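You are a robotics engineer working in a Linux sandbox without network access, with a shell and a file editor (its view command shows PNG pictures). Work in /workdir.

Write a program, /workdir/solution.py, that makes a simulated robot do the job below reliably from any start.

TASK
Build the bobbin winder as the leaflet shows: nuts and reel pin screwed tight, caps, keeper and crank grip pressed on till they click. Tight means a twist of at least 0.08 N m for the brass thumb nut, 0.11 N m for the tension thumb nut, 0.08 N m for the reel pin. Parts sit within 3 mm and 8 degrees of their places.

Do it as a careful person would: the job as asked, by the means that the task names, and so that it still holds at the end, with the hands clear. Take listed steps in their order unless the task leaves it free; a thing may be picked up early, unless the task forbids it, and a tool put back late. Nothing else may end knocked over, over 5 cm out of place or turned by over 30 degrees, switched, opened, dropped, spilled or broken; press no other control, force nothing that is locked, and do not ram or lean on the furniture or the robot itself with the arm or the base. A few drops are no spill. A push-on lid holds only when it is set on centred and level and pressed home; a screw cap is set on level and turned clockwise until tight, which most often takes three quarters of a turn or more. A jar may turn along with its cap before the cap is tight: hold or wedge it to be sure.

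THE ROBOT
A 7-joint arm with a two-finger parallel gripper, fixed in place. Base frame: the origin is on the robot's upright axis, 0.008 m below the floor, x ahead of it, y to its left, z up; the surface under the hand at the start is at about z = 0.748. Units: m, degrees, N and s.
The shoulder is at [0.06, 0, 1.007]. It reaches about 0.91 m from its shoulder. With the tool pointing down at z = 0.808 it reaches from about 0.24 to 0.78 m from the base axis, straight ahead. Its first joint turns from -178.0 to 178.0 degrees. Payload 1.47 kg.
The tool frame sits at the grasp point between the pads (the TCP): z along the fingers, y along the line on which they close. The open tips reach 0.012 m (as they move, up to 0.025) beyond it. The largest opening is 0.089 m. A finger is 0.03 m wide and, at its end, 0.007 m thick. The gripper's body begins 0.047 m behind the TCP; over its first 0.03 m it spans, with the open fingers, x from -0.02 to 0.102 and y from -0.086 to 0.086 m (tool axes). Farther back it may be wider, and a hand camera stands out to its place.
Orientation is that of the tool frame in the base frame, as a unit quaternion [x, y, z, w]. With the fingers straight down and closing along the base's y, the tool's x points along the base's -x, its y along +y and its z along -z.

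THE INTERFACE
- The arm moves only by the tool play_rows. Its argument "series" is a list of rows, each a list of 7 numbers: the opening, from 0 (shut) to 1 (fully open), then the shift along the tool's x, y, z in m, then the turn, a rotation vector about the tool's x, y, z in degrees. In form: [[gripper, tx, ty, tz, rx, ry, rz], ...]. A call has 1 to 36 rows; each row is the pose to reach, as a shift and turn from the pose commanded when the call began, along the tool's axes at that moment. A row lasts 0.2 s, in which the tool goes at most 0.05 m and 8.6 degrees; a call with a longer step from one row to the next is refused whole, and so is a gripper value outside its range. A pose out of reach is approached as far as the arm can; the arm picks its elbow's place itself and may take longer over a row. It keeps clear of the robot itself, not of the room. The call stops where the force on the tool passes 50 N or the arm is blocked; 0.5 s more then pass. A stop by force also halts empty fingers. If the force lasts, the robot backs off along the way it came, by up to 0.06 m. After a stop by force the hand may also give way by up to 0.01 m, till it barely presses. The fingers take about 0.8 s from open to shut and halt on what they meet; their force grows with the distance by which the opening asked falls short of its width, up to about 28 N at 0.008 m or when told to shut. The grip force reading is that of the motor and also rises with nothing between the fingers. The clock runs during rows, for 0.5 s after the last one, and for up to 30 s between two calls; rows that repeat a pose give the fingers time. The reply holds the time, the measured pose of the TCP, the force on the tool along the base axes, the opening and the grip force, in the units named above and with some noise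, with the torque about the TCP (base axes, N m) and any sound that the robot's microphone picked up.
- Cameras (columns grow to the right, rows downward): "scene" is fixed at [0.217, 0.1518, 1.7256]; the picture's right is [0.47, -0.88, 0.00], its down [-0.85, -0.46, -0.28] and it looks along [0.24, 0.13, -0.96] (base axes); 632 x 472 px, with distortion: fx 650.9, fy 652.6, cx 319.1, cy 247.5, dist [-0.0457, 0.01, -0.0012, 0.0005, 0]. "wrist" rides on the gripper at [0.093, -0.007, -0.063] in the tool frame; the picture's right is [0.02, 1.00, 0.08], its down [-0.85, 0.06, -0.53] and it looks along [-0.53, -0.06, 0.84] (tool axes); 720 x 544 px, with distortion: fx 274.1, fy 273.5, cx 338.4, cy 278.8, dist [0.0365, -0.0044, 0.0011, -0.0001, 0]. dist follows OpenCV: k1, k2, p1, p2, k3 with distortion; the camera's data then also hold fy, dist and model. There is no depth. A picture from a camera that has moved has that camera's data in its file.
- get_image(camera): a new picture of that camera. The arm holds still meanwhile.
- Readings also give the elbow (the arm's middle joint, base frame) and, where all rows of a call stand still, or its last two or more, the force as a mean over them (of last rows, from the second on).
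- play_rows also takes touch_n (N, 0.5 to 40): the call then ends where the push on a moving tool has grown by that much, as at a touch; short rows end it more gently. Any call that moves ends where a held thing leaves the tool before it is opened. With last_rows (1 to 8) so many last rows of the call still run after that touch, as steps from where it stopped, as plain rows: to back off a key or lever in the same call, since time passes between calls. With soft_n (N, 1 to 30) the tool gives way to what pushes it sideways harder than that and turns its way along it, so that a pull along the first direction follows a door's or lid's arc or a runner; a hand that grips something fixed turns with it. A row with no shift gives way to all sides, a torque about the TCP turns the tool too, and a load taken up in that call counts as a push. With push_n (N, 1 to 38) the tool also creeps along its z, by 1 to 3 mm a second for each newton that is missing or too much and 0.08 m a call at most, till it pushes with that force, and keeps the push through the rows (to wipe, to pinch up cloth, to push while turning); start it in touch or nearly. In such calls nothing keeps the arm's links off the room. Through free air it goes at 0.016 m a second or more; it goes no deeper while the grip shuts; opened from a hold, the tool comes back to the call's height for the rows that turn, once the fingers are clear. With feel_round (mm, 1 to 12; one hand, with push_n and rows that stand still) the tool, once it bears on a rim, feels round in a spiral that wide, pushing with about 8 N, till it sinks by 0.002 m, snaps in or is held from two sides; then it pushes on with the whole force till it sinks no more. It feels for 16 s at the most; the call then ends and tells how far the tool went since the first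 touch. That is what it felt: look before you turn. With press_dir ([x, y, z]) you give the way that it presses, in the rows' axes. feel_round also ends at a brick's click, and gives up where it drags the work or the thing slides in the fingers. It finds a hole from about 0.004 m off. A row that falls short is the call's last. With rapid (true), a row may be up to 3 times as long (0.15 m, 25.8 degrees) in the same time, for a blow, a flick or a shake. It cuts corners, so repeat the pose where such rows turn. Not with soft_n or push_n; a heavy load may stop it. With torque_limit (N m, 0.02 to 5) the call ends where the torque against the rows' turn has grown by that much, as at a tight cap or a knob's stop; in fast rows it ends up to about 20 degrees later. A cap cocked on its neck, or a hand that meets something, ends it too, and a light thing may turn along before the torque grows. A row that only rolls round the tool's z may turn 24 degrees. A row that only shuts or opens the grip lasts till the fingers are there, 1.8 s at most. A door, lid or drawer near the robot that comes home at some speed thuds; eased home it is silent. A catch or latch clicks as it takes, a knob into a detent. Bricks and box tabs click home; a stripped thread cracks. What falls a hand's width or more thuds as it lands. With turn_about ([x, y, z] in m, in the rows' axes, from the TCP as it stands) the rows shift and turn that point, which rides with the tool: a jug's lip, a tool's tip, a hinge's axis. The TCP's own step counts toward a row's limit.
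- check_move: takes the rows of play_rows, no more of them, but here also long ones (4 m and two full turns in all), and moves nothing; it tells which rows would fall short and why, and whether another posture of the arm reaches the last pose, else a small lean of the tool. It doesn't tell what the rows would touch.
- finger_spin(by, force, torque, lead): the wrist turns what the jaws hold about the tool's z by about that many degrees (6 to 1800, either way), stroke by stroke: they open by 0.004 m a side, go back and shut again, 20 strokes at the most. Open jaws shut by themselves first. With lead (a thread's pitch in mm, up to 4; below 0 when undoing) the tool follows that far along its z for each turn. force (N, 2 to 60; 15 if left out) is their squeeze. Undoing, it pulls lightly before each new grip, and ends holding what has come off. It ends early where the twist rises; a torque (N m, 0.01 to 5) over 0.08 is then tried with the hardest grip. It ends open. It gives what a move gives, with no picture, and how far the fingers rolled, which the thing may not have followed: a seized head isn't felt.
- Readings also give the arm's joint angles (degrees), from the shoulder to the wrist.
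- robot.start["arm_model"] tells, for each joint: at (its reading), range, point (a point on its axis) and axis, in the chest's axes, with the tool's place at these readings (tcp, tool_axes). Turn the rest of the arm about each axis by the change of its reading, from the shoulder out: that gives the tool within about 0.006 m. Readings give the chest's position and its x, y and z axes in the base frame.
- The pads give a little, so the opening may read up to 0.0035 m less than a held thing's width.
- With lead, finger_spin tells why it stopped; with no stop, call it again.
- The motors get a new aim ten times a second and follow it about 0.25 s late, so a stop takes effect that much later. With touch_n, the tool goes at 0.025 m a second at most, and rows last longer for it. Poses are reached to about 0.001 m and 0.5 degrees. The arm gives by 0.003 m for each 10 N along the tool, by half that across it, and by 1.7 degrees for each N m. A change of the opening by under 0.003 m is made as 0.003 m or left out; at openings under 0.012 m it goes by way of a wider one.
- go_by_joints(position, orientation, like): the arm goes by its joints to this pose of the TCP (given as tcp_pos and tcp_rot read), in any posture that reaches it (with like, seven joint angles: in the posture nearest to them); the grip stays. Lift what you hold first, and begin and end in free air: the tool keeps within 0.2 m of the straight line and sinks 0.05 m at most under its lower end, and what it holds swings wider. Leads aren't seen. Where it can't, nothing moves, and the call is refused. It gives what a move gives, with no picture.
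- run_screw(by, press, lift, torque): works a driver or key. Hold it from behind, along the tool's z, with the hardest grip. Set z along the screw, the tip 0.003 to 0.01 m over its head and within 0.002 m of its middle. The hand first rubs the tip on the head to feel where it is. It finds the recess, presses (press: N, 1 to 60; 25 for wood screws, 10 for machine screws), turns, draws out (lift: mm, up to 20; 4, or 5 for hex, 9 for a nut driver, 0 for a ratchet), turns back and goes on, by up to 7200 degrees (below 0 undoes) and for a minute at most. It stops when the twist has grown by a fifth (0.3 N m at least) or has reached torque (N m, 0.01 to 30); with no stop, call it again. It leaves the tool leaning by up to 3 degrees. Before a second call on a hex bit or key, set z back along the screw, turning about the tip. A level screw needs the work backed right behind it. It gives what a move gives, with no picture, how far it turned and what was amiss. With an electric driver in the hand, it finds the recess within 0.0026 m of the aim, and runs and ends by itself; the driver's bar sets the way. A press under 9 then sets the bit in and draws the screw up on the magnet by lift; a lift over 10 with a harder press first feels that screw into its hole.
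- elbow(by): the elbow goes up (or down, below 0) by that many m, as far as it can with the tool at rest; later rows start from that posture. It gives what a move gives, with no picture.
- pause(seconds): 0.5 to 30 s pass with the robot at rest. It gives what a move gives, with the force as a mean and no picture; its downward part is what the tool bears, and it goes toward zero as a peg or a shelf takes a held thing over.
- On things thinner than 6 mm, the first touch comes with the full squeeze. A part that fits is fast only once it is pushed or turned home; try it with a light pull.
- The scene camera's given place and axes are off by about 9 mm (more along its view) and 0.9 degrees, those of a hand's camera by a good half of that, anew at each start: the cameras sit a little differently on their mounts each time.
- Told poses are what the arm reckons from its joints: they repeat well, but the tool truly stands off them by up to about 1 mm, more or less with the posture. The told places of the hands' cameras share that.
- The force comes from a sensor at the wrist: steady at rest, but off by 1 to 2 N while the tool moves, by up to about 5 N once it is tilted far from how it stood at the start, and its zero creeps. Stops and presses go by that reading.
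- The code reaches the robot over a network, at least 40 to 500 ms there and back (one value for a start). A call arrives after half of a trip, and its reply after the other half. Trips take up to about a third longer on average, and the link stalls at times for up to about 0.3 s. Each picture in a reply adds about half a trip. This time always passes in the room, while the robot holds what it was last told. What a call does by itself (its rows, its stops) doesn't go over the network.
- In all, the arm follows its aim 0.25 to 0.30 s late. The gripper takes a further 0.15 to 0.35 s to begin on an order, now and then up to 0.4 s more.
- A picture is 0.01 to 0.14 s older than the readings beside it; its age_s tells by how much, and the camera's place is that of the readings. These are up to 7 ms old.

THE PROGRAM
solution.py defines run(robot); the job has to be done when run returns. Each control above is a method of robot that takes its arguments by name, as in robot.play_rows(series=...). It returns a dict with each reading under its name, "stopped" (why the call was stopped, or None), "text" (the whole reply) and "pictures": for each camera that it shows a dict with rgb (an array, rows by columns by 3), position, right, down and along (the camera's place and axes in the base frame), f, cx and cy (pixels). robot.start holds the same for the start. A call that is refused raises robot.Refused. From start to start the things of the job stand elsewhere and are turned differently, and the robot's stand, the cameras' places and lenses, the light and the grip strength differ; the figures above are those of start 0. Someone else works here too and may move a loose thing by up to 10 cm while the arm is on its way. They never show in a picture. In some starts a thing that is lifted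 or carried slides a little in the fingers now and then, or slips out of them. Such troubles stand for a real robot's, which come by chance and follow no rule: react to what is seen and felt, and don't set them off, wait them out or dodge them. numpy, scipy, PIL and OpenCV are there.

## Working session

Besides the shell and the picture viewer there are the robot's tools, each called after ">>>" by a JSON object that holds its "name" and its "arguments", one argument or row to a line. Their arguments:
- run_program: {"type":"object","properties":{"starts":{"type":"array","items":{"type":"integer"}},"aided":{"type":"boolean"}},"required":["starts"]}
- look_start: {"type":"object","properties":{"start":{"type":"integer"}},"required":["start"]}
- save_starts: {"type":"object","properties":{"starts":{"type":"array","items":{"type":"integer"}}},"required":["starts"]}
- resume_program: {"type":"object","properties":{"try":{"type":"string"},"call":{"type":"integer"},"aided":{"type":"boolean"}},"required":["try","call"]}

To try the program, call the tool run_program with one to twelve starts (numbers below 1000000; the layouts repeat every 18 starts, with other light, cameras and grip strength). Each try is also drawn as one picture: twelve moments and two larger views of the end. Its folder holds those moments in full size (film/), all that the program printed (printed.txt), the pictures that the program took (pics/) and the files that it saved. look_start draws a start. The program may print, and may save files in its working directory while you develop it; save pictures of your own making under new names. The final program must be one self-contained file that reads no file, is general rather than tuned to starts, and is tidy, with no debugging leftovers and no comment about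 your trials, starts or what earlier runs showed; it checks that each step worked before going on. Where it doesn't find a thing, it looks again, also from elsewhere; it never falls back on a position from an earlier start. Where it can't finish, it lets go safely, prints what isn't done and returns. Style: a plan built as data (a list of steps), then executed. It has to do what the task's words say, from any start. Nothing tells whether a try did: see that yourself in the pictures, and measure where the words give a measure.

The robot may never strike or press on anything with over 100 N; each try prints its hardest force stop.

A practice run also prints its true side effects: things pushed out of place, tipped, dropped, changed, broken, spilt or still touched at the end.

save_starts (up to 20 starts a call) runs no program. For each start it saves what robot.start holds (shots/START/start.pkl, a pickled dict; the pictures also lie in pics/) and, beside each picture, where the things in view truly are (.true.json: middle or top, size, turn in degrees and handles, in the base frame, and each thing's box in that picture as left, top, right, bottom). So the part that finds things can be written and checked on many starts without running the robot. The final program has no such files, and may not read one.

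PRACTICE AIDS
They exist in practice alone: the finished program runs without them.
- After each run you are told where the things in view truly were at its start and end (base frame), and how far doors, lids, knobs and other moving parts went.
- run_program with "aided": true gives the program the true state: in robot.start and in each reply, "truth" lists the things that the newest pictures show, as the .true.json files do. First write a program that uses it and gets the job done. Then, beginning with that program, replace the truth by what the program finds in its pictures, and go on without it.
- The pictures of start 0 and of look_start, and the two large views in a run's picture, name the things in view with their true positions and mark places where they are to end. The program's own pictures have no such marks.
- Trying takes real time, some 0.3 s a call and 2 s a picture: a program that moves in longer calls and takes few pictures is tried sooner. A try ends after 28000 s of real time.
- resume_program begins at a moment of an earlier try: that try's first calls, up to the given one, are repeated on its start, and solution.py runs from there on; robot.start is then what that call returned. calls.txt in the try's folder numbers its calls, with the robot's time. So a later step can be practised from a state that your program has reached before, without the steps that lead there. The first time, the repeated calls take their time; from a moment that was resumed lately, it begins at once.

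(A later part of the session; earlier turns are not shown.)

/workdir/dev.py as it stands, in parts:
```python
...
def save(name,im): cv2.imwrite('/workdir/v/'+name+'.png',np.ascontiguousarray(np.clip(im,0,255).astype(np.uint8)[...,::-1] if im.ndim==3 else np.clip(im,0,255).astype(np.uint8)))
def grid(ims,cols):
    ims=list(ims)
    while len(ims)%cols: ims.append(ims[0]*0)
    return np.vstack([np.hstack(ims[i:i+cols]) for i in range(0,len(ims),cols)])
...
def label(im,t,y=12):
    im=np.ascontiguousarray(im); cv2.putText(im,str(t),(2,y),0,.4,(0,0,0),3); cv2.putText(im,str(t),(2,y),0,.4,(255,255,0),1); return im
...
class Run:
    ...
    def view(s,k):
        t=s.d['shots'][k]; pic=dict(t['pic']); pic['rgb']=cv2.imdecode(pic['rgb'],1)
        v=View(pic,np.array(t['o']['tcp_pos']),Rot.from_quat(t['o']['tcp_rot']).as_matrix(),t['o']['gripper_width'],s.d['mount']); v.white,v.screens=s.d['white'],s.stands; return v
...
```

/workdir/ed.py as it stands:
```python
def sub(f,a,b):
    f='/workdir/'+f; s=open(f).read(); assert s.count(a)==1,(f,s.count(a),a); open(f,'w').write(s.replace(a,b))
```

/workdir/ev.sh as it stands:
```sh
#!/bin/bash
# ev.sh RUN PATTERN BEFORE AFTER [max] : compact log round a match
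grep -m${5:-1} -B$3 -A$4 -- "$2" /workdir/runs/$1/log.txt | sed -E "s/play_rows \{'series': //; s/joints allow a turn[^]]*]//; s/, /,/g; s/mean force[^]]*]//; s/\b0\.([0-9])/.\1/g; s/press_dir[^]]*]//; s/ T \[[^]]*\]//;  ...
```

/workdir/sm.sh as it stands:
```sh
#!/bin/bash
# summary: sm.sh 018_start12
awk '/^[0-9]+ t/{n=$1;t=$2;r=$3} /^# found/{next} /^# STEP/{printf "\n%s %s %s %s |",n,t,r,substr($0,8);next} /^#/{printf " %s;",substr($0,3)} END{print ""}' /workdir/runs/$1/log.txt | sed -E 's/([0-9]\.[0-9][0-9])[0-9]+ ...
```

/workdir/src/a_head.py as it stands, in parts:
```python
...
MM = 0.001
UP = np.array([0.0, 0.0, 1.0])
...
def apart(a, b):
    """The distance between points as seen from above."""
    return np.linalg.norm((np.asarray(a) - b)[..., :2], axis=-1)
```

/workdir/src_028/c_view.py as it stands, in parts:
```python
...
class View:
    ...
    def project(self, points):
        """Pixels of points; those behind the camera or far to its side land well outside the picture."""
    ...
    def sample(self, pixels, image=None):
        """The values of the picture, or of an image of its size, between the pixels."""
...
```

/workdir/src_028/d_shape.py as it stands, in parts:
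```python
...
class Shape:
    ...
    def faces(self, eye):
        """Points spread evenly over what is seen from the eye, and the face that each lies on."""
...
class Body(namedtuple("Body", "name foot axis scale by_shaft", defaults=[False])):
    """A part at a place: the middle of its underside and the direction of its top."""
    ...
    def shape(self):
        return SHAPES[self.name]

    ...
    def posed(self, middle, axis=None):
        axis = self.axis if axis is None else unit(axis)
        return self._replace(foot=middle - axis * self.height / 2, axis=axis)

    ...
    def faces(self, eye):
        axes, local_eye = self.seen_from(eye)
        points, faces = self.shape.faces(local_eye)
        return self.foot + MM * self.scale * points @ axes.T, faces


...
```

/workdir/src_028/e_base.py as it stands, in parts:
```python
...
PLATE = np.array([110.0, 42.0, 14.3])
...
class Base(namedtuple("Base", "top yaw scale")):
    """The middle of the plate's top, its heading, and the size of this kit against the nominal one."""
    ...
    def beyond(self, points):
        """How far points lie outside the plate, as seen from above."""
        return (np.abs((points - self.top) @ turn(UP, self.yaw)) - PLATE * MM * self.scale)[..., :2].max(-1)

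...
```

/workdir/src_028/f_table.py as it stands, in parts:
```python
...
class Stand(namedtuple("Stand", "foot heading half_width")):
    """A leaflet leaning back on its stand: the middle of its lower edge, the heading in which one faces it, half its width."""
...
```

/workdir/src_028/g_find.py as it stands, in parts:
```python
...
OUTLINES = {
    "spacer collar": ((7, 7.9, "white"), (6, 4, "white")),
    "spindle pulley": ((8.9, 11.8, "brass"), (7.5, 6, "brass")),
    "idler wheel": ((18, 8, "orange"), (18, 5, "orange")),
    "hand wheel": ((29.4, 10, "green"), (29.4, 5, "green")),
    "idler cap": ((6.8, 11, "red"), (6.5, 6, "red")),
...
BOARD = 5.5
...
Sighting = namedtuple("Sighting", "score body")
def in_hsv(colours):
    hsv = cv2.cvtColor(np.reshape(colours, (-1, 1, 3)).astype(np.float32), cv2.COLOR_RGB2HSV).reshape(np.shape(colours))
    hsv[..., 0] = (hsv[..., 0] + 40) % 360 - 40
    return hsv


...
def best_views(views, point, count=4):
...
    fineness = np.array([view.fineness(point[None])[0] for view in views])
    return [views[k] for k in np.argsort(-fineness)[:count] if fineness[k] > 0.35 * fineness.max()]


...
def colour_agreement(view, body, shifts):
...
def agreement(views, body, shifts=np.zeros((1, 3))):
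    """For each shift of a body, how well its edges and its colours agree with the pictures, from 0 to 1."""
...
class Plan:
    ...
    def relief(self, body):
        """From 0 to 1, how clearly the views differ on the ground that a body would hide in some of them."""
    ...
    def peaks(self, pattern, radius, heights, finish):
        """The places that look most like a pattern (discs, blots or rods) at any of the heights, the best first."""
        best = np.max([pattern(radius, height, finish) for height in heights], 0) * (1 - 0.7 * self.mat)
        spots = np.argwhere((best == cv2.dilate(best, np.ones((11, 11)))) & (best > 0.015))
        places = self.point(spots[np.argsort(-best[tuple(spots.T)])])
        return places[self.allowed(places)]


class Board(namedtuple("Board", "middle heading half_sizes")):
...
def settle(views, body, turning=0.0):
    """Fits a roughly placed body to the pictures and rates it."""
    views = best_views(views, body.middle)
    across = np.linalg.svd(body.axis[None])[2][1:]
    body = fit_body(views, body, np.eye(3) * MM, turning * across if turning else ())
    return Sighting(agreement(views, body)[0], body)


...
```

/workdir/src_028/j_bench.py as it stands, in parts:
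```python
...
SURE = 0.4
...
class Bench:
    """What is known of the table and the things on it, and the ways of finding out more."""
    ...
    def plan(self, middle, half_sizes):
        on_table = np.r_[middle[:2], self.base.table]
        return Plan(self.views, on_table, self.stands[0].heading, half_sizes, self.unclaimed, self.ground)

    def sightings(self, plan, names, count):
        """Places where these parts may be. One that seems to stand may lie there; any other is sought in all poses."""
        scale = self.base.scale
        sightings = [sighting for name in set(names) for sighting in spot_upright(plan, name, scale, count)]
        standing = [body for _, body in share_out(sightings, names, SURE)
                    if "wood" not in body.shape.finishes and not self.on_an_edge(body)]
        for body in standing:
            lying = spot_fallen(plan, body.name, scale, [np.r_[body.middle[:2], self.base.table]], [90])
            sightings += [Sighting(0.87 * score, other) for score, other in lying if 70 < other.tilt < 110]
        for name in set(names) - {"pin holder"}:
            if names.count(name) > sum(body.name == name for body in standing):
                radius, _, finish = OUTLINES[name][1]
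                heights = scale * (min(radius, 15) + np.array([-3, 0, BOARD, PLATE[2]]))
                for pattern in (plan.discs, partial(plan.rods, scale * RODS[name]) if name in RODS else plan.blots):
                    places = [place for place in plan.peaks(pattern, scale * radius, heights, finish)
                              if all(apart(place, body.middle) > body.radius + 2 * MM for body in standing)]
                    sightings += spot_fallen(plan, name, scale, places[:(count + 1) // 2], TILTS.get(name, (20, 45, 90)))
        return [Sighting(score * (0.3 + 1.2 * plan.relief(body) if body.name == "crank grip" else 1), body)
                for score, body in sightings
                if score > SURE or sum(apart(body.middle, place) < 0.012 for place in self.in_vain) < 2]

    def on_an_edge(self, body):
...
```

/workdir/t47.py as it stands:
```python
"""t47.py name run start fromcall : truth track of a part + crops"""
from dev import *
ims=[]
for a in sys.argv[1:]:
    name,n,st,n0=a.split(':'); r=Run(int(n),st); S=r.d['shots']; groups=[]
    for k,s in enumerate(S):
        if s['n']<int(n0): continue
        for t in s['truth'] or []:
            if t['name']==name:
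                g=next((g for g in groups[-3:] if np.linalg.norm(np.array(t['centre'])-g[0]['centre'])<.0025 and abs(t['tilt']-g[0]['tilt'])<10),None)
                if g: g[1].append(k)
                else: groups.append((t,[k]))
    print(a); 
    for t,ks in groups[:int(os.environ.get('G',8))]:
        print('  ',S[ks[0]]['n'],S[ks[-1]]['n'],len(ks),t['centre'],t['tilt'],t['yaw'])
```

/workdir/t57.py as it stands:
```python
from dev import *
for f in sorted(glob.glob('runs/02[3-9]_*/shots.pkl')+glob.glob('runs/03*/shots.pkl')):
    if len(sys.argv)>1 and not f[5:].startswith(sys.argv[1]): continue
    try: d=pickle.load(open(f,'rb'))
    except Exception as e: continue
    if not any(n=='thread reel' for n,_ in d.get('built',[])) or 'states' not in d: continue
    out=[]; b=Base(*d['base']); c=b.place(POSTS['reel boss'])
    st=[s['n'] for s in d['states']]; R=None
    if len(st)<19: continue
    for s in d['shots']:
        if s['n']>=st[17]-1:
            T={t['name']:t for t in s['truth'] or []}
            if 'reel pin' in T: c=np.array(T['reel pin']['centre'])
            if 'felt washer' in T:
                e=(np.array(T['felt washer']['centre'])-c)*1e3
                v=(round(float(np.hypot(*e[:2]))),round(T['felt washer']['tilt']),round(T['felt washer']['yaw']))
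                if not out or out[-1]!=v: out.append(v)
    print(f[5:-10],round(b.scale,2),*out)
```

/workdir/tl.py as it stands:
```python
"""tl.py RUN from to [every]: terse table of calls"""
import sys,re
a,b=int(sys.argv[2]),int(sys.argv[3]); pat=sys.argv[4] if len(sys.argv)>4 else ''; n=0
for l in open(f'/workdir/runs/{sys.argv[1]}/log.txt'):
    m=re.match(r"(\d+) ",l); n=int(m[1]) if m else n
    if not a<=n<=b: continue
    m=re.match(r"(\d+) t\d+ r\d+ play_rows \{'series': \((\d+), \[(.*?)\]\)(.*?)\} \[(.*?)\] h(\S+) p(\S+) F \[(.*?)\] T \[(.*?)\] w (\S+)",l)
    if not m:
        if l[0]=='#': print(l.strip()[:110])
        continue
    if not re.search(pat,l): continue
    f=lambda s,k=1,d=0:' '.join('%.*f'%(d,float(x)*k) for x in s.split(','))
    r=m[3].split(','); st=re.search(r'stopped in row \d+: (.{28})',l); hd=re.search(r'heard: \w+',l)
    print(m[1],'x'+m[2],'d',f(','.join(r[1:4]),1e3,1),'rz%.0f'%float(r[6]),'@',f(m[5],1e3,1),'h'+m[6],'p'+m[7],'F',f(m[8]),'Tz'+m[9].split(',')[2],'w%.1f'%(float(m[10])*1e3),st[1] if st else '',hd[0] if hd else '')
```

```bash
cd /workdir; cat src/g_find.py; cat t46.py; python3 look.py "crank grip:028:3020:467,-228,760:315:345" "crank grip:028:3020:467,-228,760:850:868"
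```

```text
# ---- Finding the parts ----

# Bounds on hue (degrees), saturation, and brightness against the paper's: nothing fits outside the outer two of four.
ANY = (-999, -998, 998, 999)
FINISHES = {
    "white": (ANY, (-1, 0, 0.16, 0.32), (0.35, 0.65, 8, 9)),
    "steel": (ANY, (-1, 0, 0.14, 0.30), (0.25, 0.42, 8, 9)),
    "grey": (ANY, (-1, 0, 0.20, 0.45), ANY),
    "black": (ANY, (-1, 0, 0.24, 0.42), (-1, 0, 0.45, 0.70)),
    "bore": (ANY, ANY, (-1, 0, 0.35, 0.75)),
    "brass": ((28, 36, 50, 58), (0.45, 0.62, 8, 9), ANY),
    "orange": ((-16, -6, 19, 25), (0.40, 0.55, 8, 9), ANY),
    "red": ((-27, -17, 14, 22), (0.40, 0.55, 8, 9), ANY),
    "green": ((120, 138, 170, 186), (0.10, 0.25, 8, 9), ANY),
    "blue": ((195, 205, 231, 243), (0.30, 0.50, 8, 9), ANY),
    "purple": ((237, 252, 296, 316), (0.05, 0.18, 8, 9), ANY),
    "timber": ((8, 18, 45, 55), (0.15, 0.28, 8, 9), ANY),
    "wood": ((13, 20, 36, 43), (0.26, 0.37, 0.64, 0.76), (0.18, 0.32, 8, 9)),
    "solid wood": ((13, 20, 36, 43), (0.20, 0.32, 0.64, 0.76), (0.15, 0.28, 8, 9)),
}
# The outline by which a part is spotted, as (radius, height, finish): when upright, and when it lies on its side.
OUTLINES = {
    "spacer collar": ((7, 7.9, "white"), (6, 4, "white")),
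    "spindle pulley": ((8.9, 11.8, "brass"), (7.5, 6, "brass")),
    "idler wheel": ((18, 8, "orange"), (18, 5, "orange")),
    "hand wheel": ((29.4, 10, "green"), (29.4, 5, "green")),
    "idler cap": ((6.8, 11, "red"), (6.5, 6, "red")),
    "brass thumb nut": ((8.9, 10.7, "brass"), (7, 5.4, "brass")),
    "crank grip": ((6.8, 24, "wood"), (7, 12.8, "wood")),
    "bobbin": ((10.2, 11.7, "steel"), (7, 5.8, "purple")),
    "bobbin keeper": ((6.3, 12, "white"), (6.5, 6.5, "white")),
    "tension disc": ((12, 1.5, "steel"), (12, 1.5, "steel")),
    "tension spring": ((6.3, 11.8, "steel"), (6, 5.9, "steel")),
    "tension thumb nut": ((10.95, 11, "black"), (8, 5.5, "black")),
    "reel pin": ((7.9, 16.4, "steel"), (3, 46.4, "steel")),
    "felt washer": ((13.9, 3.9, "red"), (13.9, 2, "red")),
    "thread reel": ((16, 46.8, "white"), (15, 23.4, "purple")),
    "reel cap": ((9.8, 11, "blue"), (8, 6, "blue")),
    "pin holder": ((9.3, 7.5, "wood"), (8, 4, "wood")),
}
# The lengths of the parts that look like rods when they lie.
RODS = {"crank grip": 25.7, "reel pin": 60, "thread reel": 46.8}
SMOOTH_CAPS = ("idler cap", "bobbin keeper", "reel cap")
CAPS = SMOOTH_CAPS + ("crank grip",)
EITHER_WAY_UP = ("spacer collar", "brass thumb nut", "bobbin", "tension disc", "tension spring", "tension thumb nut",
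                 "felt washer", "thread reel")
BOARD = 5.5
COILS = 4.85
HOLDERS = {"tension disc": (13.0,), "felt washer": (13.0,), "reel pin": ()}
Sighting = namedtuple("Sighting", "score body")


def in_hsv(colours):
    hsv = cv2.cvtColor(np.reshape(colours, (-1, 1, 3)).astype(np.float32), cv2.COLOR_RGB2HSV).reshape(np.shape(colours))
    hsv[..., 0] = (hsv[..., 0] + 40) % 360 - 40
    return hsv


def likeness(hsv, finish):
    """How well colours fit a finish, from 0 to 1."""
    match = np.ones(hsv.shape[:-1], np.float32)
    for channel, bounds in enumerate(FINISHES[finish]):
        if bounds is not ANY:
            match *= np.interp(hsv[..., channel], bounds, (0, 1, 1, 0))
    return match


def best_views(views, point, count=4):
    """The views that show a point in the finest detail."""
    fineness = np.array([view.fineness(point[None])[0] for view in views])
    return [views[k] for k in np.argsort(-fineness)[:count] if fineness[k] > 0.35 * fineness.max()]


def edge_agreement(view, points, tangents, shifts):
    """How well the picture's edges run along these, in their weakest quarters above all."""
    pixels, normals = view.across(points, tangents)
    x, y = normals.T
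    xx, xy, yy = np.moveaxis(view.slopes(points + shifts[:, None]), -1, 0)
    along = ((x * x - y * y) * (xx - yy) + 4 * x * y * xy) / (xx + yy + 0.12)
    spread = np.linalg.svd(pixels - pixels.mean(0), full_matrices=False)[0]
    quarter = np.round(bearing(spread.T) / 90) % 4
    return np.exp(np.mean([np.log(np.maximum(along[:, quarter == k].mean(1), 0.03)) for k in set(quarter)], 0))


def coil_agreement(view, spring, shifts):
    """How plainly the shading of a spring that is seen from its side comes and goes with its coils."""
    along, angles = np.linspace(0, 1, 24)[:, None], np.arange(-45, 46, 15)
    spokes = np.array([level(angle) for angle in angles]) @ spring.seen_from(view.eye)[0].T
    points = spring.foot + spring.radius * spokes + spring.height * along[..., None] * spring.axis
    shade = np.log(view.sample(view.project(points + shifts[:, None, None])).sum(-1) + 30)
    shade -= ndimage.gaussian_filter1d(shade, 2.5, axis=1)
    wave = np.exp(2j * np.pi * (COILS * along - angles / 360))
    return ramp(np.abs((shade * wave).mean((1, 2))) / (shade.std((1, 2)) + 0.02), 0.08, 0.45)


def colour_agreement(view, body, shifts):
    """For each shift of a body, how well the picture's colours fit the finishes of its faces."""
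    points, faces = body.faces(view.eye)
    finishes = np.array(body.shape.finishes)[faces]
    if body.name == "reel pin" and body.tilt > 45:
        finishes = np.where(finishes == "chrome", "steel", "chrome")
    told = view.sees(points) & (finishes != "chrome")
    if not told.any():
        return np.zeros(len(shifts))
    hsv = in_hsv(view.sample(view.project(points[told] + shifts[:, None])) / view.white)
    hsv[:, ~np.isin(finishes[told], ("black", "bore")), 2] /= view.shade
    matches = [likeness(hsv[:, finishes[told] == finish], finish) for finish in set(finishes[told])]
    match = np.average([m.mean(1) for m in matches], 0, [np.sqrt(m.shape[1]) for m in matches])
    if body.name in SMOOTH_CAPS and body.axis @ unit(view.eye - body.middle) > 0.5:
        axes = body.seen_from(view.eye)[0]
        crown = body.foot + body.height * body.axis + 2 * MM * np.array([level(a) for a in range(0, 360, 45)]) @ axes.T
        rough = view.slopes(crown + shifts[:, None]) @ [1, 0, 1]
        match *= (0.4 / (rough + 0.4)).mean(1)
    return match


def agreement(views, body, shifts=np.zeros((1, 3))):
    """For each shift of a body, how well its edges and its colours agree with the pictures, from 0 to 1."""
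    edge, colour, total = np.zeros(len(shifts)), np.zeros(len(shifts)), 1e-6
    for view in views:
        points, tangents = body.edges(view.eye)
        seen = view.sees(points)
        if seen.sum() >= 8:
            weight = seen.mean() ** 2
            if body.name == "tension spring" and 60 < body.tilt < 120:
                edge += weight * coil_agreement(view, body, shifts)
            else:
                edge += weight * edge_agreement(view, points[seen], tangents[seen], shifts)
            colour += weight * colour_agreement(view, body, shifts)
            total += weight
    return edge * colour / total ** 2


class Plan:
    """A region as seen from straight above, blended from all views, in focus at any chosen height."""

    def __init__(self, views, middle, heading, half_sizes, allowed, ground):
        self.views, self.allowed, self.ground, self.layers = views, allowed, ground, {}
        self.coarse = Chart(middle, heading, half_sizes, 8 * MM)
        self.size = tuple(8 * n for n in self.coarse.shape[::-1])

    def point(self, index):
        return self.coarse.point((np.asarray(index) - 3.5) / 8)

    def grounded(self, sighting):
        """Marks a sighting down if its part would be inside something, or would float or be sunk wherever the edges lie."""
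        points, free = sighting.body.hull(), self.allowed(sighting.body.middle)
        gap = np.clip(0, *((points[:, 2] - self.ground(points, margin)).min() for margin in (4 * MM, -5 * MM)))
        return sighting._replace(score=sighting.score * (0.4 + 0.6 * free * ramp(abs(gap), 3.5 * MM, 2 * MM)))

    def relief(self, body):
        """From 0 to 1, how clearly the views differ on the ground that a body would hide in some of them."""
        views, points = best_views(self.views, body.middle), body.middle + lattice(*[np.arange(-24, 25, 1.5)] * 2, [0])
        points[:, 2] = self.ground(points)
        seen = sum(view.sees(points) for view in views) == len(views)
        hidden = sum(body.hides(view.eye, points) for view in views)
        never, at_times = seen & (hidden == 0), seen & (hidden > 0) & (hidden < len(views))
        if not (np.any(never) and np.any(at_times)):
            return 0.3
        shades = np.log(np.array([view.from_above(points)[0] for view in views]) + 10)
        spread = np.linalg.norm(np.ptp(shades - shades[:, never].mean(1, keepdims=True), axis=0), axis=-1)
        return ramp(np.median(spread[at_times]) - 1.5 * np.median(spread[never]), 0.0, 0.2)

    def blend(self, height):
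        """The colours at that height (mm), one to the mm, mostly from the views that show them best."""
        points, colours, total = self.coarse.points + height * MM * UP, 0.0, 1e-9
        for view in self.views:
            weight = cv2.erode(view.fineness(points).astype(np.float32), np.ones((3, 3))) ** 4
            weight, pixels = (cv2.resize(m, self.size) for m in (weight, view.project(points).astype(np.float32)))
            colours = colours + weight[..., None] * cv2.remap(view.rgb, pixels, None, cv2.INTER_LINEAR)
            total = total + weight[..., None]
        return colours / total

    def layer(self, height):
        """Colours, and the strength and direction of edges, at that height (mm)."""
        height = 2 * round(height / 2)
        if height not in self.layers:
            colours = self.blend(height)
            xx, xy, yy = np.moveaxis(slopes_of(colours), -1, 0)
            edges = np.stack([xx - yy, 2 * xy]) / (xx + yy + 0.06)
            self.layers[height] = in_hsv(colours / self.views[0].white).astype(np.float16), edges.astype(np.float16)
        return [stored.astype(np.float32) for stored in self.layers[height]]

    def discs(self, radius, height, finish):
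        """How much each place looks like the middle of a disc of that radius (mm), height and finish."""
        hsv, edges = self.layer(height)
        y, x = np.indices((2 * int(radius) + 5,) * 2) - int(radius) - 2.0
        r, angle = np.hypot(x, y), np.arctan2(y, x)
        rim, face = ramp(np.abs(r - radius), 1.2, 0), 1.0 * (r < radius - 0.3) * (r > min(0.72 * radius, radius - 1.3))
        roundness = sum(cv2.filter2D(edge, -1, rim * wave(2 * angle) / rim.sum())
                        for edge, wave in zip(edges, (np.cos, np.sin)))
        return np.maximum(roundness, 0) * cv2.filter2D(likeness(hsv, finish), -1, face / face.sum())

    def blots(self, radius, height, finish):
        """How much each place looks like the middle of a blot of about that radius (mm), at that height and of that finish."""
        match = likeness(self.layer(height)[0], finish)
        return cv2.GaussianBlur(match, (0, 0), 0.5 * radius) - 1.2 * cv2.GaussianBlur(match, (0, 0), 1.2 * radius)

    def rods(self, length, radius, height, finish):
        """How much each place looks like the middle of a lying rod of that size (mm), height and finish."""
        hsv, edges = self.layer(height)
        y, x = np.indices((int(length) // 2 * 2 + 11,) * 2) - int(length) // 2 - 5.0
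        best = 0.0
        for angle in np.radians(np.arange(0, 180, 260 / length)):
            across, along = x * np.cos(angle) + y * np.sin(angle), y * np.cos(angle) - x * np.sin(angle)
            aligned = edges[0] * float(np.cos(2 * angle)) + edges[1] * float(np.sin(2 * angle))
            sides = [ramp(np.abs(sign * across - radius), 1.4, 0) * (np.abs(along) < 0.4 * length) for sign in (-1, 1)]
            ends = [-ramp(np.abs(sign * along - length / 2), 2.2, 0) * (np.abs(across) < 0.6 * radius) for sign in (-1, 1)]
            found = [np.maximum(cv2.filter2D(aligned, -1, line / np.abs(line).sum()), 0.02) for line in sides + ends]
            best = np.maximum(best, found[0] * found[1] * np.sqrt(found[2] * found[3]))
        return np.cbrt(best) * cv2.blur(likeness(hsv, finish), (int(1.5 * radius),) * 2)

    @cached_property
    def mat(self):
        """A mask of the blue mat, on which the parts of another job lie."""
        blue = (likeness(self.layer(2)[0], "blue") > 0.3).astype(np.uint8)
        outlines = cv2.findContours(blue, cv2.RETR_EXTERNAL, cv2.CHAIN_APPROX_SIMPLE)[0]
        patches = [np.int32(cv2.boxPoints(cv2.minAreaRect(outline))) for outline in outlines if cv2.contourArea(outline) > 1500]
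        return cv2.drawContours(0 * blue, patches, -1, 1, cv2.FILLED)

    def peaks(self, pattern, radius, heights, finish):
        """The places that look most like a pattern (discs, blots or rods) at any of the heights, the best first."""
        best = np.max([pattern(radius, height, finish) for height in heights], 0) * (1 - 0.7 * self.mat)
        spots = np.argwhere((best == cv2.dilate(best, np.ones((11, 11)))) & (best > 0.015))
        places = self.point(spots[np.argsort(-best[tuple(spots.T)])])
        return places[self.allowed(places)]


class Board(namedtuple("Board", "middle heading half_sizes")):
    def beyond(self, points):
        """How far points lie outside the board, as seen from above."""
        return (np.abs((points - self.middle) @ turn(UP, self.heading))[..., :2] - self.half_sizes).max(-1)


def find_boards(plan):
    """The two boards, told by their grain, which runs across the table's, and then by their edges."""
    colours = plan.blend(BOARD)
    xx, _, yy = np.moveaxis(cv2.blur(slopes_of(cv2.GaussianBlur(colours, (0, 0), 1.2)), (7, 7)), -1, 0)
    grain = ((xx - yy) / (xx + yy + 1e-4) + 1) * likeness(in_hsv(colours / plan.views[0].white), "timber")
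    image = np.dstack([np.sqrt(colours + 10), 0.6 * grain])
    fill, boards = cv2.blur(grain, (125, 290), borderType=cv2.BORDER_CONSTANT), []
    for _ in range(2):
        middle, fits = np.array(np.unravel_index(fill.argmax(), fill.shape)), []
        fill[:, max(middle[1] - 200, 0):middle[1] + 200] = -9
        offsets = np.moveaxis(np.mgrid[-190:191, -95:96], 0, -1)
        for yaw in np.arange(-12, 12.1, 0.5):
            index = (middle + offsets @ turn(UP, yaw)[:2, :2].T)[..., ::-1].astype(np.float32)
            patch = cv2.remap(image, index, None, cv2.INTER_LINEAR)
            sides, score = [], 0.0
            for profile, sizes in ((np.median(patch[:, 45:-45], 1), (260, 325)), (np.median(patch[65:-65], 0), (112, 145))):
                step = np.sqrt(np.linalg.norm(ndimage.gaussian_filter1d(profile, 1.2, axis=0, order=1), axis=1))
                onset = np.clip(15 * ndimage.gaussian_filter1d(profile[:, 3], 8, order=1), -0.4, 0.4)
                pairs = np.tril(np.triu((step * onset)[:, None] - step * onset, sizes[0]), sizes[1])
                sides.append(np.array(np.unravel_index(pairs.argmax(), pairs.shape)) - len(step) // 2)
                score += pairs.max() / sizes[0]
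            centre = plan.point(middle + turn(UP, yaw)[:2, :2] @ np.mean(sides, 1))
            fits.append((score, Board(centre, bearing(plan.coarse.axes[:, 0]) + yaw, np.ptp(sides, axis=1) * MM / 2)))
        boards.append(max(fits, key=lambda fit: fit[0])[1])
    return boards


def lattice(*stations):
    """All the points with these coordinates, given in mm."""
    return np.array(list(itertools.product(*stations)), float) * MM


def slide(views, body, shifts):
    """The best of these shifts of a body."""
    rates = agreement(views, body, shifts)
    return Sighting(rates.max(), body.posed(body.middle + shifts[rates.argmax()]))


def settle(views, body, turning=0.0):
    """Fits a roughly placed body to the pictures and rates it."""
    views = best_views(views, body.middle)
    across = np.linalg.svd(body.axis[None])[2][1:]
    body = fit_body(views, body, np.eye(3) * MM, turning * across if turning else ())
    return Sighting(agreement(views, body)[0], body)


def signs_of_hole(views, cap):
    """Above 0 if the pictures show a dark hole in a cap's foot, below 0 if they show none, and 0 if they don't show it."""
    total, weights = 0.0, 0.1
    for view in views:
        axes, eye = cap.seen_from(view.eye)
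        weight = (ramp(unit(eye)[2], -0.2, -0.7) * view.fineness(cap.foot[None])[0]) ** 2
        spots = cap.foot + lattice(np.linspace(-1.5, 1.5, 5), np.linspace(-1, 1, 5), [0]) @ axes.T
        left, middle, right = (view.from_above(spots + side * MM * axes[:, 1])[0].sum(1) + 10 for side in (-4, 0, 4))
        total, weights = total + weight * (0.65 - (middle / np.minimum(left, right)).min()), weights + weight
    return total / weights


def signs_of_seam(views, grip):
    """How much the crank grip's wood changes its shade where its hole ends inside."""
    changes = [0.0]
    for view in best_views(views, grip.middle):
        arc = np.array([level(angle) for angle in range(-50, 51, 10)]) @ grip.seen_from(view.eye)[0].T * grip.radius
        below, above = (np.log(view.from_above(grip.at(height) + arc)[0] + 10) for height in (14.3, 17.7))
        changes.append(np.linalg.norm(above - below, axis=1).mean())
    return np.mean(changes)


def hole_end_first(views, cap):
    """Turns a cap round unless its foot is the end with the hole."""
    lying_grip = cap.name == "crank grip" and 45 < cap.tilt < 135
    return max(cap, cap.flipped(), key=lambda way: signs_of_hole(views, way) + (lying_grip and signs_of_seam(views, way)))


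def spot_upright(plan, name, scale, count):
    """Looks at so many of the likeliest places for a part that stands."""
    radius, height, finish = OUTLINES[name][0]
    supports = scale * np.array((0, BOARD) + HOLDERS.get(name, ()))
    tries = []
    for place in plan.peaks(plan.discs, scale * radius, scale * height + np.r_[supports, scale * PLATE[2]], finish)[:count]:
        ground = (plan.ground(place) - place[2]) / MM
        shifts = lattice(np.arange(-4.5, 4.6, 1.5), np.arange(-4.5, 4.6, 1.5), [ground] if ground > 2 * BOARD else supports)
        tries.append(slide(best_views(plan.views, place), Body(name, place, UP, scale), shifts))
    sightings = [settle(plan.views, body) for score, body in tries if score > 0.1]
    return sightings if name in (*HOLDERS, "pin holder") else [plan.grounded(sighting) for sighting in sightings]


def spot_fallen(plan, name, scale, places, tilts):
    """Looks at these places for a part that lies or leans."""
    height = OUTLINES[name][1][1]
    corners, sightings = SHAPES[name].corners - [0, height], []
    for place in places:
        views, tries = best_views(plan.views, place, 3), []
        grounds = (plan.ground(place + lattice((-8, 8), (-8, 8), [0])) - place[2]) / MM
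        rises = np.unique(np.linspace(min(grounds), max(grounds), 3))
        shifts = lattice(np.arange(-9, 9.1, 1.5), np.arange(-3, 3.1, 1.5), rises)
        for tilt, yaw in itertools.product(np.radians(tilts), range(0, 360, 5 if name == "reel pin" else 20)):
            if yaw == 0 or np.sin(tilt) > 0.05:
                axis = np.cos(tilt) * UP + np.sin(tilt) * level(yaw)
                rest = (corners @ [np.sin(tilt), -np.cos(tilt)]).max()
                body = Body(name, place + scale * MM * (rest * UP - height * axis), axis, scale)
                tries.append(slide(views, body, shifts @ turn(UP, yaw).T))
        tries.sort(key=lambda sighting: -sighting.score)
        sightings += [settle(plan.views, body, 0.1 * (body.tilt < 179)) for _, body in tries[:4]]
    return [plan.grounded(sighting) for sighting in sightings]


def share_out(sightings, wanted, least=0.15):
    """Gives each wanted name a place of its own, so that the sum of the scores is the highest."""
    places = []
    for sighting in sorted(sightings, key=lambda s: -s.score * np.sqrt(s.body.radius)):
        body = sighting.body
        place = next((p for p in places if apart(p[0].body.middle, body.middle) < 0.8 * (p[0].body.radius + body.radius)), None)
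        if place:
            place.append(sighting)
        elif sighting.score > least:
            places.append([sighting])
    table = [[max((s for s in place if s.body.name == name), key=lambda s: s.score, default=Sighting(0.0, None))
              for place in places] for name in wanted]
    scores = np.array([[s.score for s in row] for row in table]).reshape(len(wanted), len(places))
    return [table[i][j] for i, j in zip(*linear_sum_assignment(scores ** 2, maximize=True)) if scores[i, j] > least]
"""t46.py name run start step x,y,z n0:n1:area ..."""
from dev import *
name,n,st,step,c,*sets=sys.argv[1:]; r=Run(int(n),st); w=r.d['states'][int(step)]; c=np.array(eval(c))*MM; S=r.d['shots']
for s in sets:
    n0,n1,area=map(int,s.split(':')); t=time.time()
    b=Bench(None); b.base,b.stands=Base(*w['base']),[Stand(*x) for x in w['stands']]; b.boards=[Board(*x) for x in w['boards']]; b.built=w['built']; b.loose=[Body(*t) for t in w['loose'] if t[0]!=name]
    b.views=[r.view(k) for k,x in enumerate(S) if n0<=x['n']<=n1]; plan=b.plan(b.on_table(-.11,0),(.27,.4)) if area else b.plan(c,(.15,.15))
    G=sorted(b.sightings(plan,[name],6),key=lambda s:-s.score)
    f=lambda G:[(round(float(s),2),np.round((B.middle-c)*1e3).tolist(),round(B.tilt),round(bearing(B.axis)),'rel%.1f gap%.1f'%(plan.relief(B),plan.gap_under(B)*1e3)) for s,B in G[:2]]
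    print(len(b.views),'%.0fs'%(time.time()-t),f([s for s in G if apart(s.body.middle,c)<.012]),'FALSE',f([s for s in G if apart(s.body.middle,c)>.012]))
crank grip:028:3020:467,-228,760:315:345 [([0.467, -0.228, 0.76], -101.0, 0)] []
crank grip:028:3020:467,-228,760:850:868 [([0.467, -0.228, 0.76], -101.0, 0)] []
```

View /workdir/v/a.png

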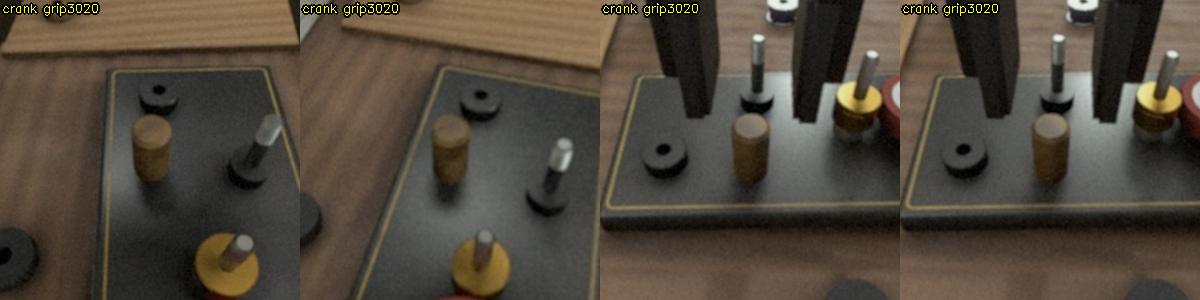

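```bash
cd /workdir && cat > t46.py <<'E'
"""t46.py name run start step x,y,z n0:n1:area ..."""
from dev import *
name,n,st,step,c,*sets=sys.argv[1:]; r=Run(int(n),st); w=r.d['states'][int(step)]; c=np.array(eval(c))*MM; S=r.d['shots']
for s in sets:
    n0,n1,area=map(int,s.split(':')); t=time.time()
    b=Bench(None); b.base,b.stands=Base(*w['base']),[Stand(*x) for x in w['stands']]; b.boards=[Board(*x) for x in w['boards']]; b.built=w['built']; b.loose=[Body(*t) for t in w['loose'] if t[0]!=name]
    b.views=[r.view(k) for k,x in enumerate(S) if n0<=x['n']<=n1]; plan=b.plan(b.on_table(-.11,0),(.27,.4)) if area else b.plan(c,(.15,.15))
    G=sorted(b.sightings(plan,[name],6),key=lambda s:-s.score)
    f=lambda G:[(round(float(s),2),np.round((B.middle-c)*1e3).tolist(),round(B.tilt),'rel%.1f agr%.2f col%s'%(plan.relief(B),agreement(best_views(b.views,B.middle),B)[0],np.array([colour_agreement(v,B,np.zeros((1,3)))[0] for v in best_views(b.views,B.middle)]))) for s,B in G[:2]]
    print(len(b.views),'%.0fs'%(time.time()-t),f([s for s in G if apart(s.body.middle,c)<.012]),'FALSE',f([s for s in G if apart(s.body.middle,c)>.012]))
    radius,height,finish=OUTLINES[name][0]; sc=b.base.scale
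    P=plan.peaks(plan.discs,sc*radius,sc*(height+np.array([0,BOARD,PLATE[2]])),finish); print('  rank',np.flatnonzero(apart(P,c)<.006),len(P))
    B=Body(name,c,UP,sc).posed(c); sg=settle(b.views,B); print('  truth',f([sg]))
    for v in best_views(b.views,c):
        p,fa=sg.body.faces(v.eye); h=in_hsv(v.sample(v.project(p))/v.white); print('    ',np.percentile(h,[10,50,90],axis=0).T.round(2).tolist())
E
python3 tl.py 028_start3020 318 346 PIC | tr '\n' ' '; python3 t46.py "crank grip" 28 3020 8 467,-228,760 318:330:0
```

```text
5 4s [(0.14, [-0.0, 0.0, 1.0], 0, 'rel0.0 agr0.46 col[1.   0.63 0.67 0.56]'), (0.09, [-0.0, 0.0, -1.0], 180, 'rel0.0 agr0.30 col[0.79 0.44 0.57 0.52]')] FALSE [(0.08, [91.0, -155.0, -22.0], 87, 'rel1.0 agr0.13 col[1.   1.   0.98 0.99]'), (0.07, [83.0, -149.0, -21.0], 90, 'rel1.0 agr0.12 col[1.   1.   0.84]')]
  rank [0] 337
  truth [(0.46, [-0.0, 0.0, 1.0], 0, 'rel0.0 agr0.46 col[1.   0.63 0.67 0.57]')]
     [[26.33, 28.97, 30.82], [0.44, 0.47, 0.55], [0.51, 0.69, 0.88]]
     [[22.64, 27.56, 32.05], [0.33, 0.49, 0.7], [0.18, 0.44, 0.77]]
     [[24.39, 30.0, 34.78], [0.29, 0.51, 0.74], [0.24, 0.38, 0.61]]
     [[24.26, 28.85, 32.39], [0.4, 0.51, 0.78], [0.16, 0.34, 0.74]]
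```

```bash
cd /workdir && python3 - <<'E'
from ed import sub
sub('src/j_bench.py','''        return [Sighting(score * (0.3 + 1.2 * plan.relief(body) if body.name == "crank grip" else 1), body)
                for score, body in sightings
                if score > SURE or sum(apart(body.middle, place) < 0.012 for place in self.in_vain) < 2]
''','''        return [Sighting(score * (0.3 + 1.2 * plan.relief(body) if self.like_its_ground(body) else 1), body)
                for score, body in sightings
                if score > SURE or sum(apart(body.middle, place) < 0.012 for place in self.in_vain) < 2]

    def like_its_ground(self, body):
        """Whether a part is of wood and on wood, whose grain may pass for it."""
        return "wood" in body.shape.finishes and body.name != "pin holder" and self.base.beyond(body.middle) > -body.radius
''')
sub('src/j_bench.py','''"wood" in body.shape.finishes and body.name != "pin holder" and self''','''body.name == "crank grip" and self''')
E
python3 t46.py "crank grip" 28 3020 8 467,-228,760 318:330:0 | head -1 | cut -c1-200; for s in 3011 3014 3017 3018 3021 3022 3023; do echo "== $s"; grep -n "TROUBLE" runs/028_start$s/log.txt | cut -c1-110 | head -6; done; ./sm.sh 028_start3023 | grep "crank grip"; python3 t47.py "crank grip:028:3023:0"
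```

```text
5 3s [(0.46, [-0.0, 0.0, 1.0], 0, 'rel0.0 agr0.46 col[1.   0.63 0.67 0.56]'), (0.3, [-0.0, 0.0, -1.0], 180, 'rel0.0 agr0.30 col[0.79 0.44 0.57 0.52]')] FALSE [(0.08, [91.0, -155.0, -22.0], 87, 'rel1.0
== 3011
463:# TROUBLE the arm stopped short (stopped in row 15: the held thing left the tool; the commanded pose is no
== 3014
== 3017
== 3018
== 3021
== 3022
219:# TROUBLE the base is no longer where it was
== 3023
116:# TROUBLE the arm stopped short (stopped in row 7: the held thing left the tool; the commanded pose is now
215:# TROUBLE the arm stopped short (stopped in row 13: the held thing left the tool; the commanded pose is no
571:# TROUBLE the crank grip was not found
1023:# TROUBLE the base is no longer where it was
1074:# TROUBLE the arm stopped short (stopped in row 21: the held thing left the tool; the commanded pose is n
1132:# TROUBLE the reel cap is no longer where it was
378 t831 r1062 crank grip | crank -1.4; take [-13.86 0. 29.93] [-193. 20.]; seen [.28 -3.06]; TROUBLE the crank grip was not found; crank -.6; take [0. 0. 31.17] [-180. 0.]; seen [-.65 -.53]; left .29; crank -.7; onpost 1.0;
crank grip:028:3023:0
   2 248 71 [0.329, 0.028, 0.756] 90 -12.0
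   255 390 11 [0.328, 0.025, 0.756] 88 -105.0
   403 578 81 [0.421, -0.286, 0.77] 0 -76.0
   585 585 1 [0.403, -0.187, 0.818] 0 11.0
   603 1774 417 [0.404, -0.186, 0.788] 0 9.0
   897 897 1 [0.415, -0.187, 0.795] 13 9.0
```

```bash
cd /workdir && ./ev.sh 028_start3023 "STEP thread reel" 0 26 | cut -c1-170; ./ev.sh 028_start3022 "the base is no" 8 3 | cut -c1-150; cat > t60.py <<'E'
from dev import *
ims=[]
for a in sys.argv[1:]:
    n,st,c=a.split(':'); r=Run(int(n),st); k=min(range(r.n),key=lambda k:abs(r.d['shots'][k]['n']-int(c))); ims.append(label(r.view(k).rgb.copy(),a))
save('a',grid(ims,2))
E
python3 t60.py 28:3023:897 28:3022:165
```

```text
# STEP thread reel
# take thread reel 0 [] hold [ 0. 0. 44.96] [80. 0.]
888 t1970 2} [.4114,-.3231,.8743] h87 p-1 F [-1.3,-1.5,.6] w .042 .1 J-34,8,-8 
889 t1973 9} [.2832,-.3034,.8314] h80 p0 F [-1.0,-1.2,1.0] w .042 .1 J-39,-4,-14 
890 PIC 191
# seen [.03 1.01]
891 t1976 12,touch_n: 5} [.2837,-.3022,.7975] h80 p0 F [-1.1,-1.4,1.1] w .042 .0 J-38,1,-14 
892 t1978 5,touch_n: 5} [.2826,-.3035,.7876] h80 p0 F [-1.2,-1.6,.4] w .042 .0 J-38,3,-14 
893 t1980 2} [.2828,-.3036,.7879] h80 p0 F [-1.2,-1.7,.8] w .032 27.8 J-38,3,-14 
894 t1982 3} [.2828,-.303,.813] h80 p0 F [-1.1,-1.9,.5] w .0316 27.8 J-38,-1,-15 
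895 t1984 10} [.4089,-.3246,.896] h86 p0 F [-9.5,.0,5.3] w .0316 27.7 J-37,6,-5 
896 t1985 1} [.4117,-.3245,.8957] h86 p0 F [-9.4,-.6,6.3] w .0316 27.5 J-37,6,-5 
897 PIC 192
# TROUBLE the base is no longer where it was
898 t1989 10} [.351,-.4237,.818] h80 p0 F [-2.0,-.1,5.5] w .032 27.9 J-44,20,-11 
899 t1990 1} [.3477,-.4238,.8178] h80 p0 F [1.4,-1.4,4.7] w .032 27.6 J-45,19,-11 
900 t1991 25,touch_n: 3} [.3466,-.423,.8179] h80 p0 F [-.1,-1.9,1.7] w .032 28.0 J-44,19,-11 stopped in row 3: TOUCH; 
901 t1992 2} [.3457,-.4235,.8179] h80 p0 F [-.7,-1.1,.6] w .042 .0 J-44,20,-11 
902 t1994 6} [.3458,-.4229,.8804] h80 p0 F [-.8,-1.7,.7] w .042 .0 J-43,13,-12 
903 t1996 2} [.3459,-.4229,.8804] h80 p0 F [-.7,-1.5,.7] w .0888 .1 J-43,13,-12 
904 t2000 13} [.4242,-.2343,.8988] h0 p-0 F [-.7,-1.2,.7] w .0888 .1 J-26,-2,-6 
905 PIC 193
906 t2001 2} [.4238,-.2342,.8987] h0 p-0 F [-1.1,-1.3,.7] w .0888 .0 J-26,-2,-6 
907 t2004 9} [.42,-.371,.865] h30 p0 F [-1.4,-1.3,.7] w .0888 .0 J-35,16,-11 
908 PIC 194
909 t2006 7} [.3349,-.3604,.8637] h30 p-0 F [-.9,-1.2,.2] w .0888 .1 J-37,5,-15 
910 PIC 195
163 PIC 44
# seen [-.08 .08]
164 t358 8,touch_n: 5} [.4775,.5172,.7731] h-180 p-60 F [-1.4,-.5,-1.4] w .0435 .0 J46,49,21 
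165 t360 6,touch_n: 5} [.4868,.5171,.7679] h-180 p-60 F [-1.1,-1.1,-1.7] w .0435 .2 J46,50,21 
166 t362 2} [.4866,.5171,.7679] h-180 p-60 F [-1.4,-1.0,-1.7] w .0331 28.1 J46,50,21 
167 t363 3} [.4869,.5171,.7927] h-180 p-60 F [-.9,-.3,-1.7] w .0331 27.6 J45,47,22 
168 t373 36} [.4737,.1621,.8225] h-52 p-61 F [-4.3,2.4,.3] w .0331 27.7 J121,-78,-105 
169 PIC 45
# TROUBLE the base is no longer where it was
170 t376 elbow {by: .2} [.4742,.1627,.8231] h-52 p-60 F [-4.6,3.0,1.0] w .0331 27.5 J161,-38,-158 out of reach,approached as far as the arm can: row 1
171 t384 25} [.538,.2433,.8014] h-219 p-49 F [-.3,-1.4,-1.5] w .0331 27.5 J164,-61,-107 
172 t386 3} [.5367,.2434,.7925] h-239 p-60 F [.5,-.9,-.2] w .0331 27.4 J175,-94,-92 
```

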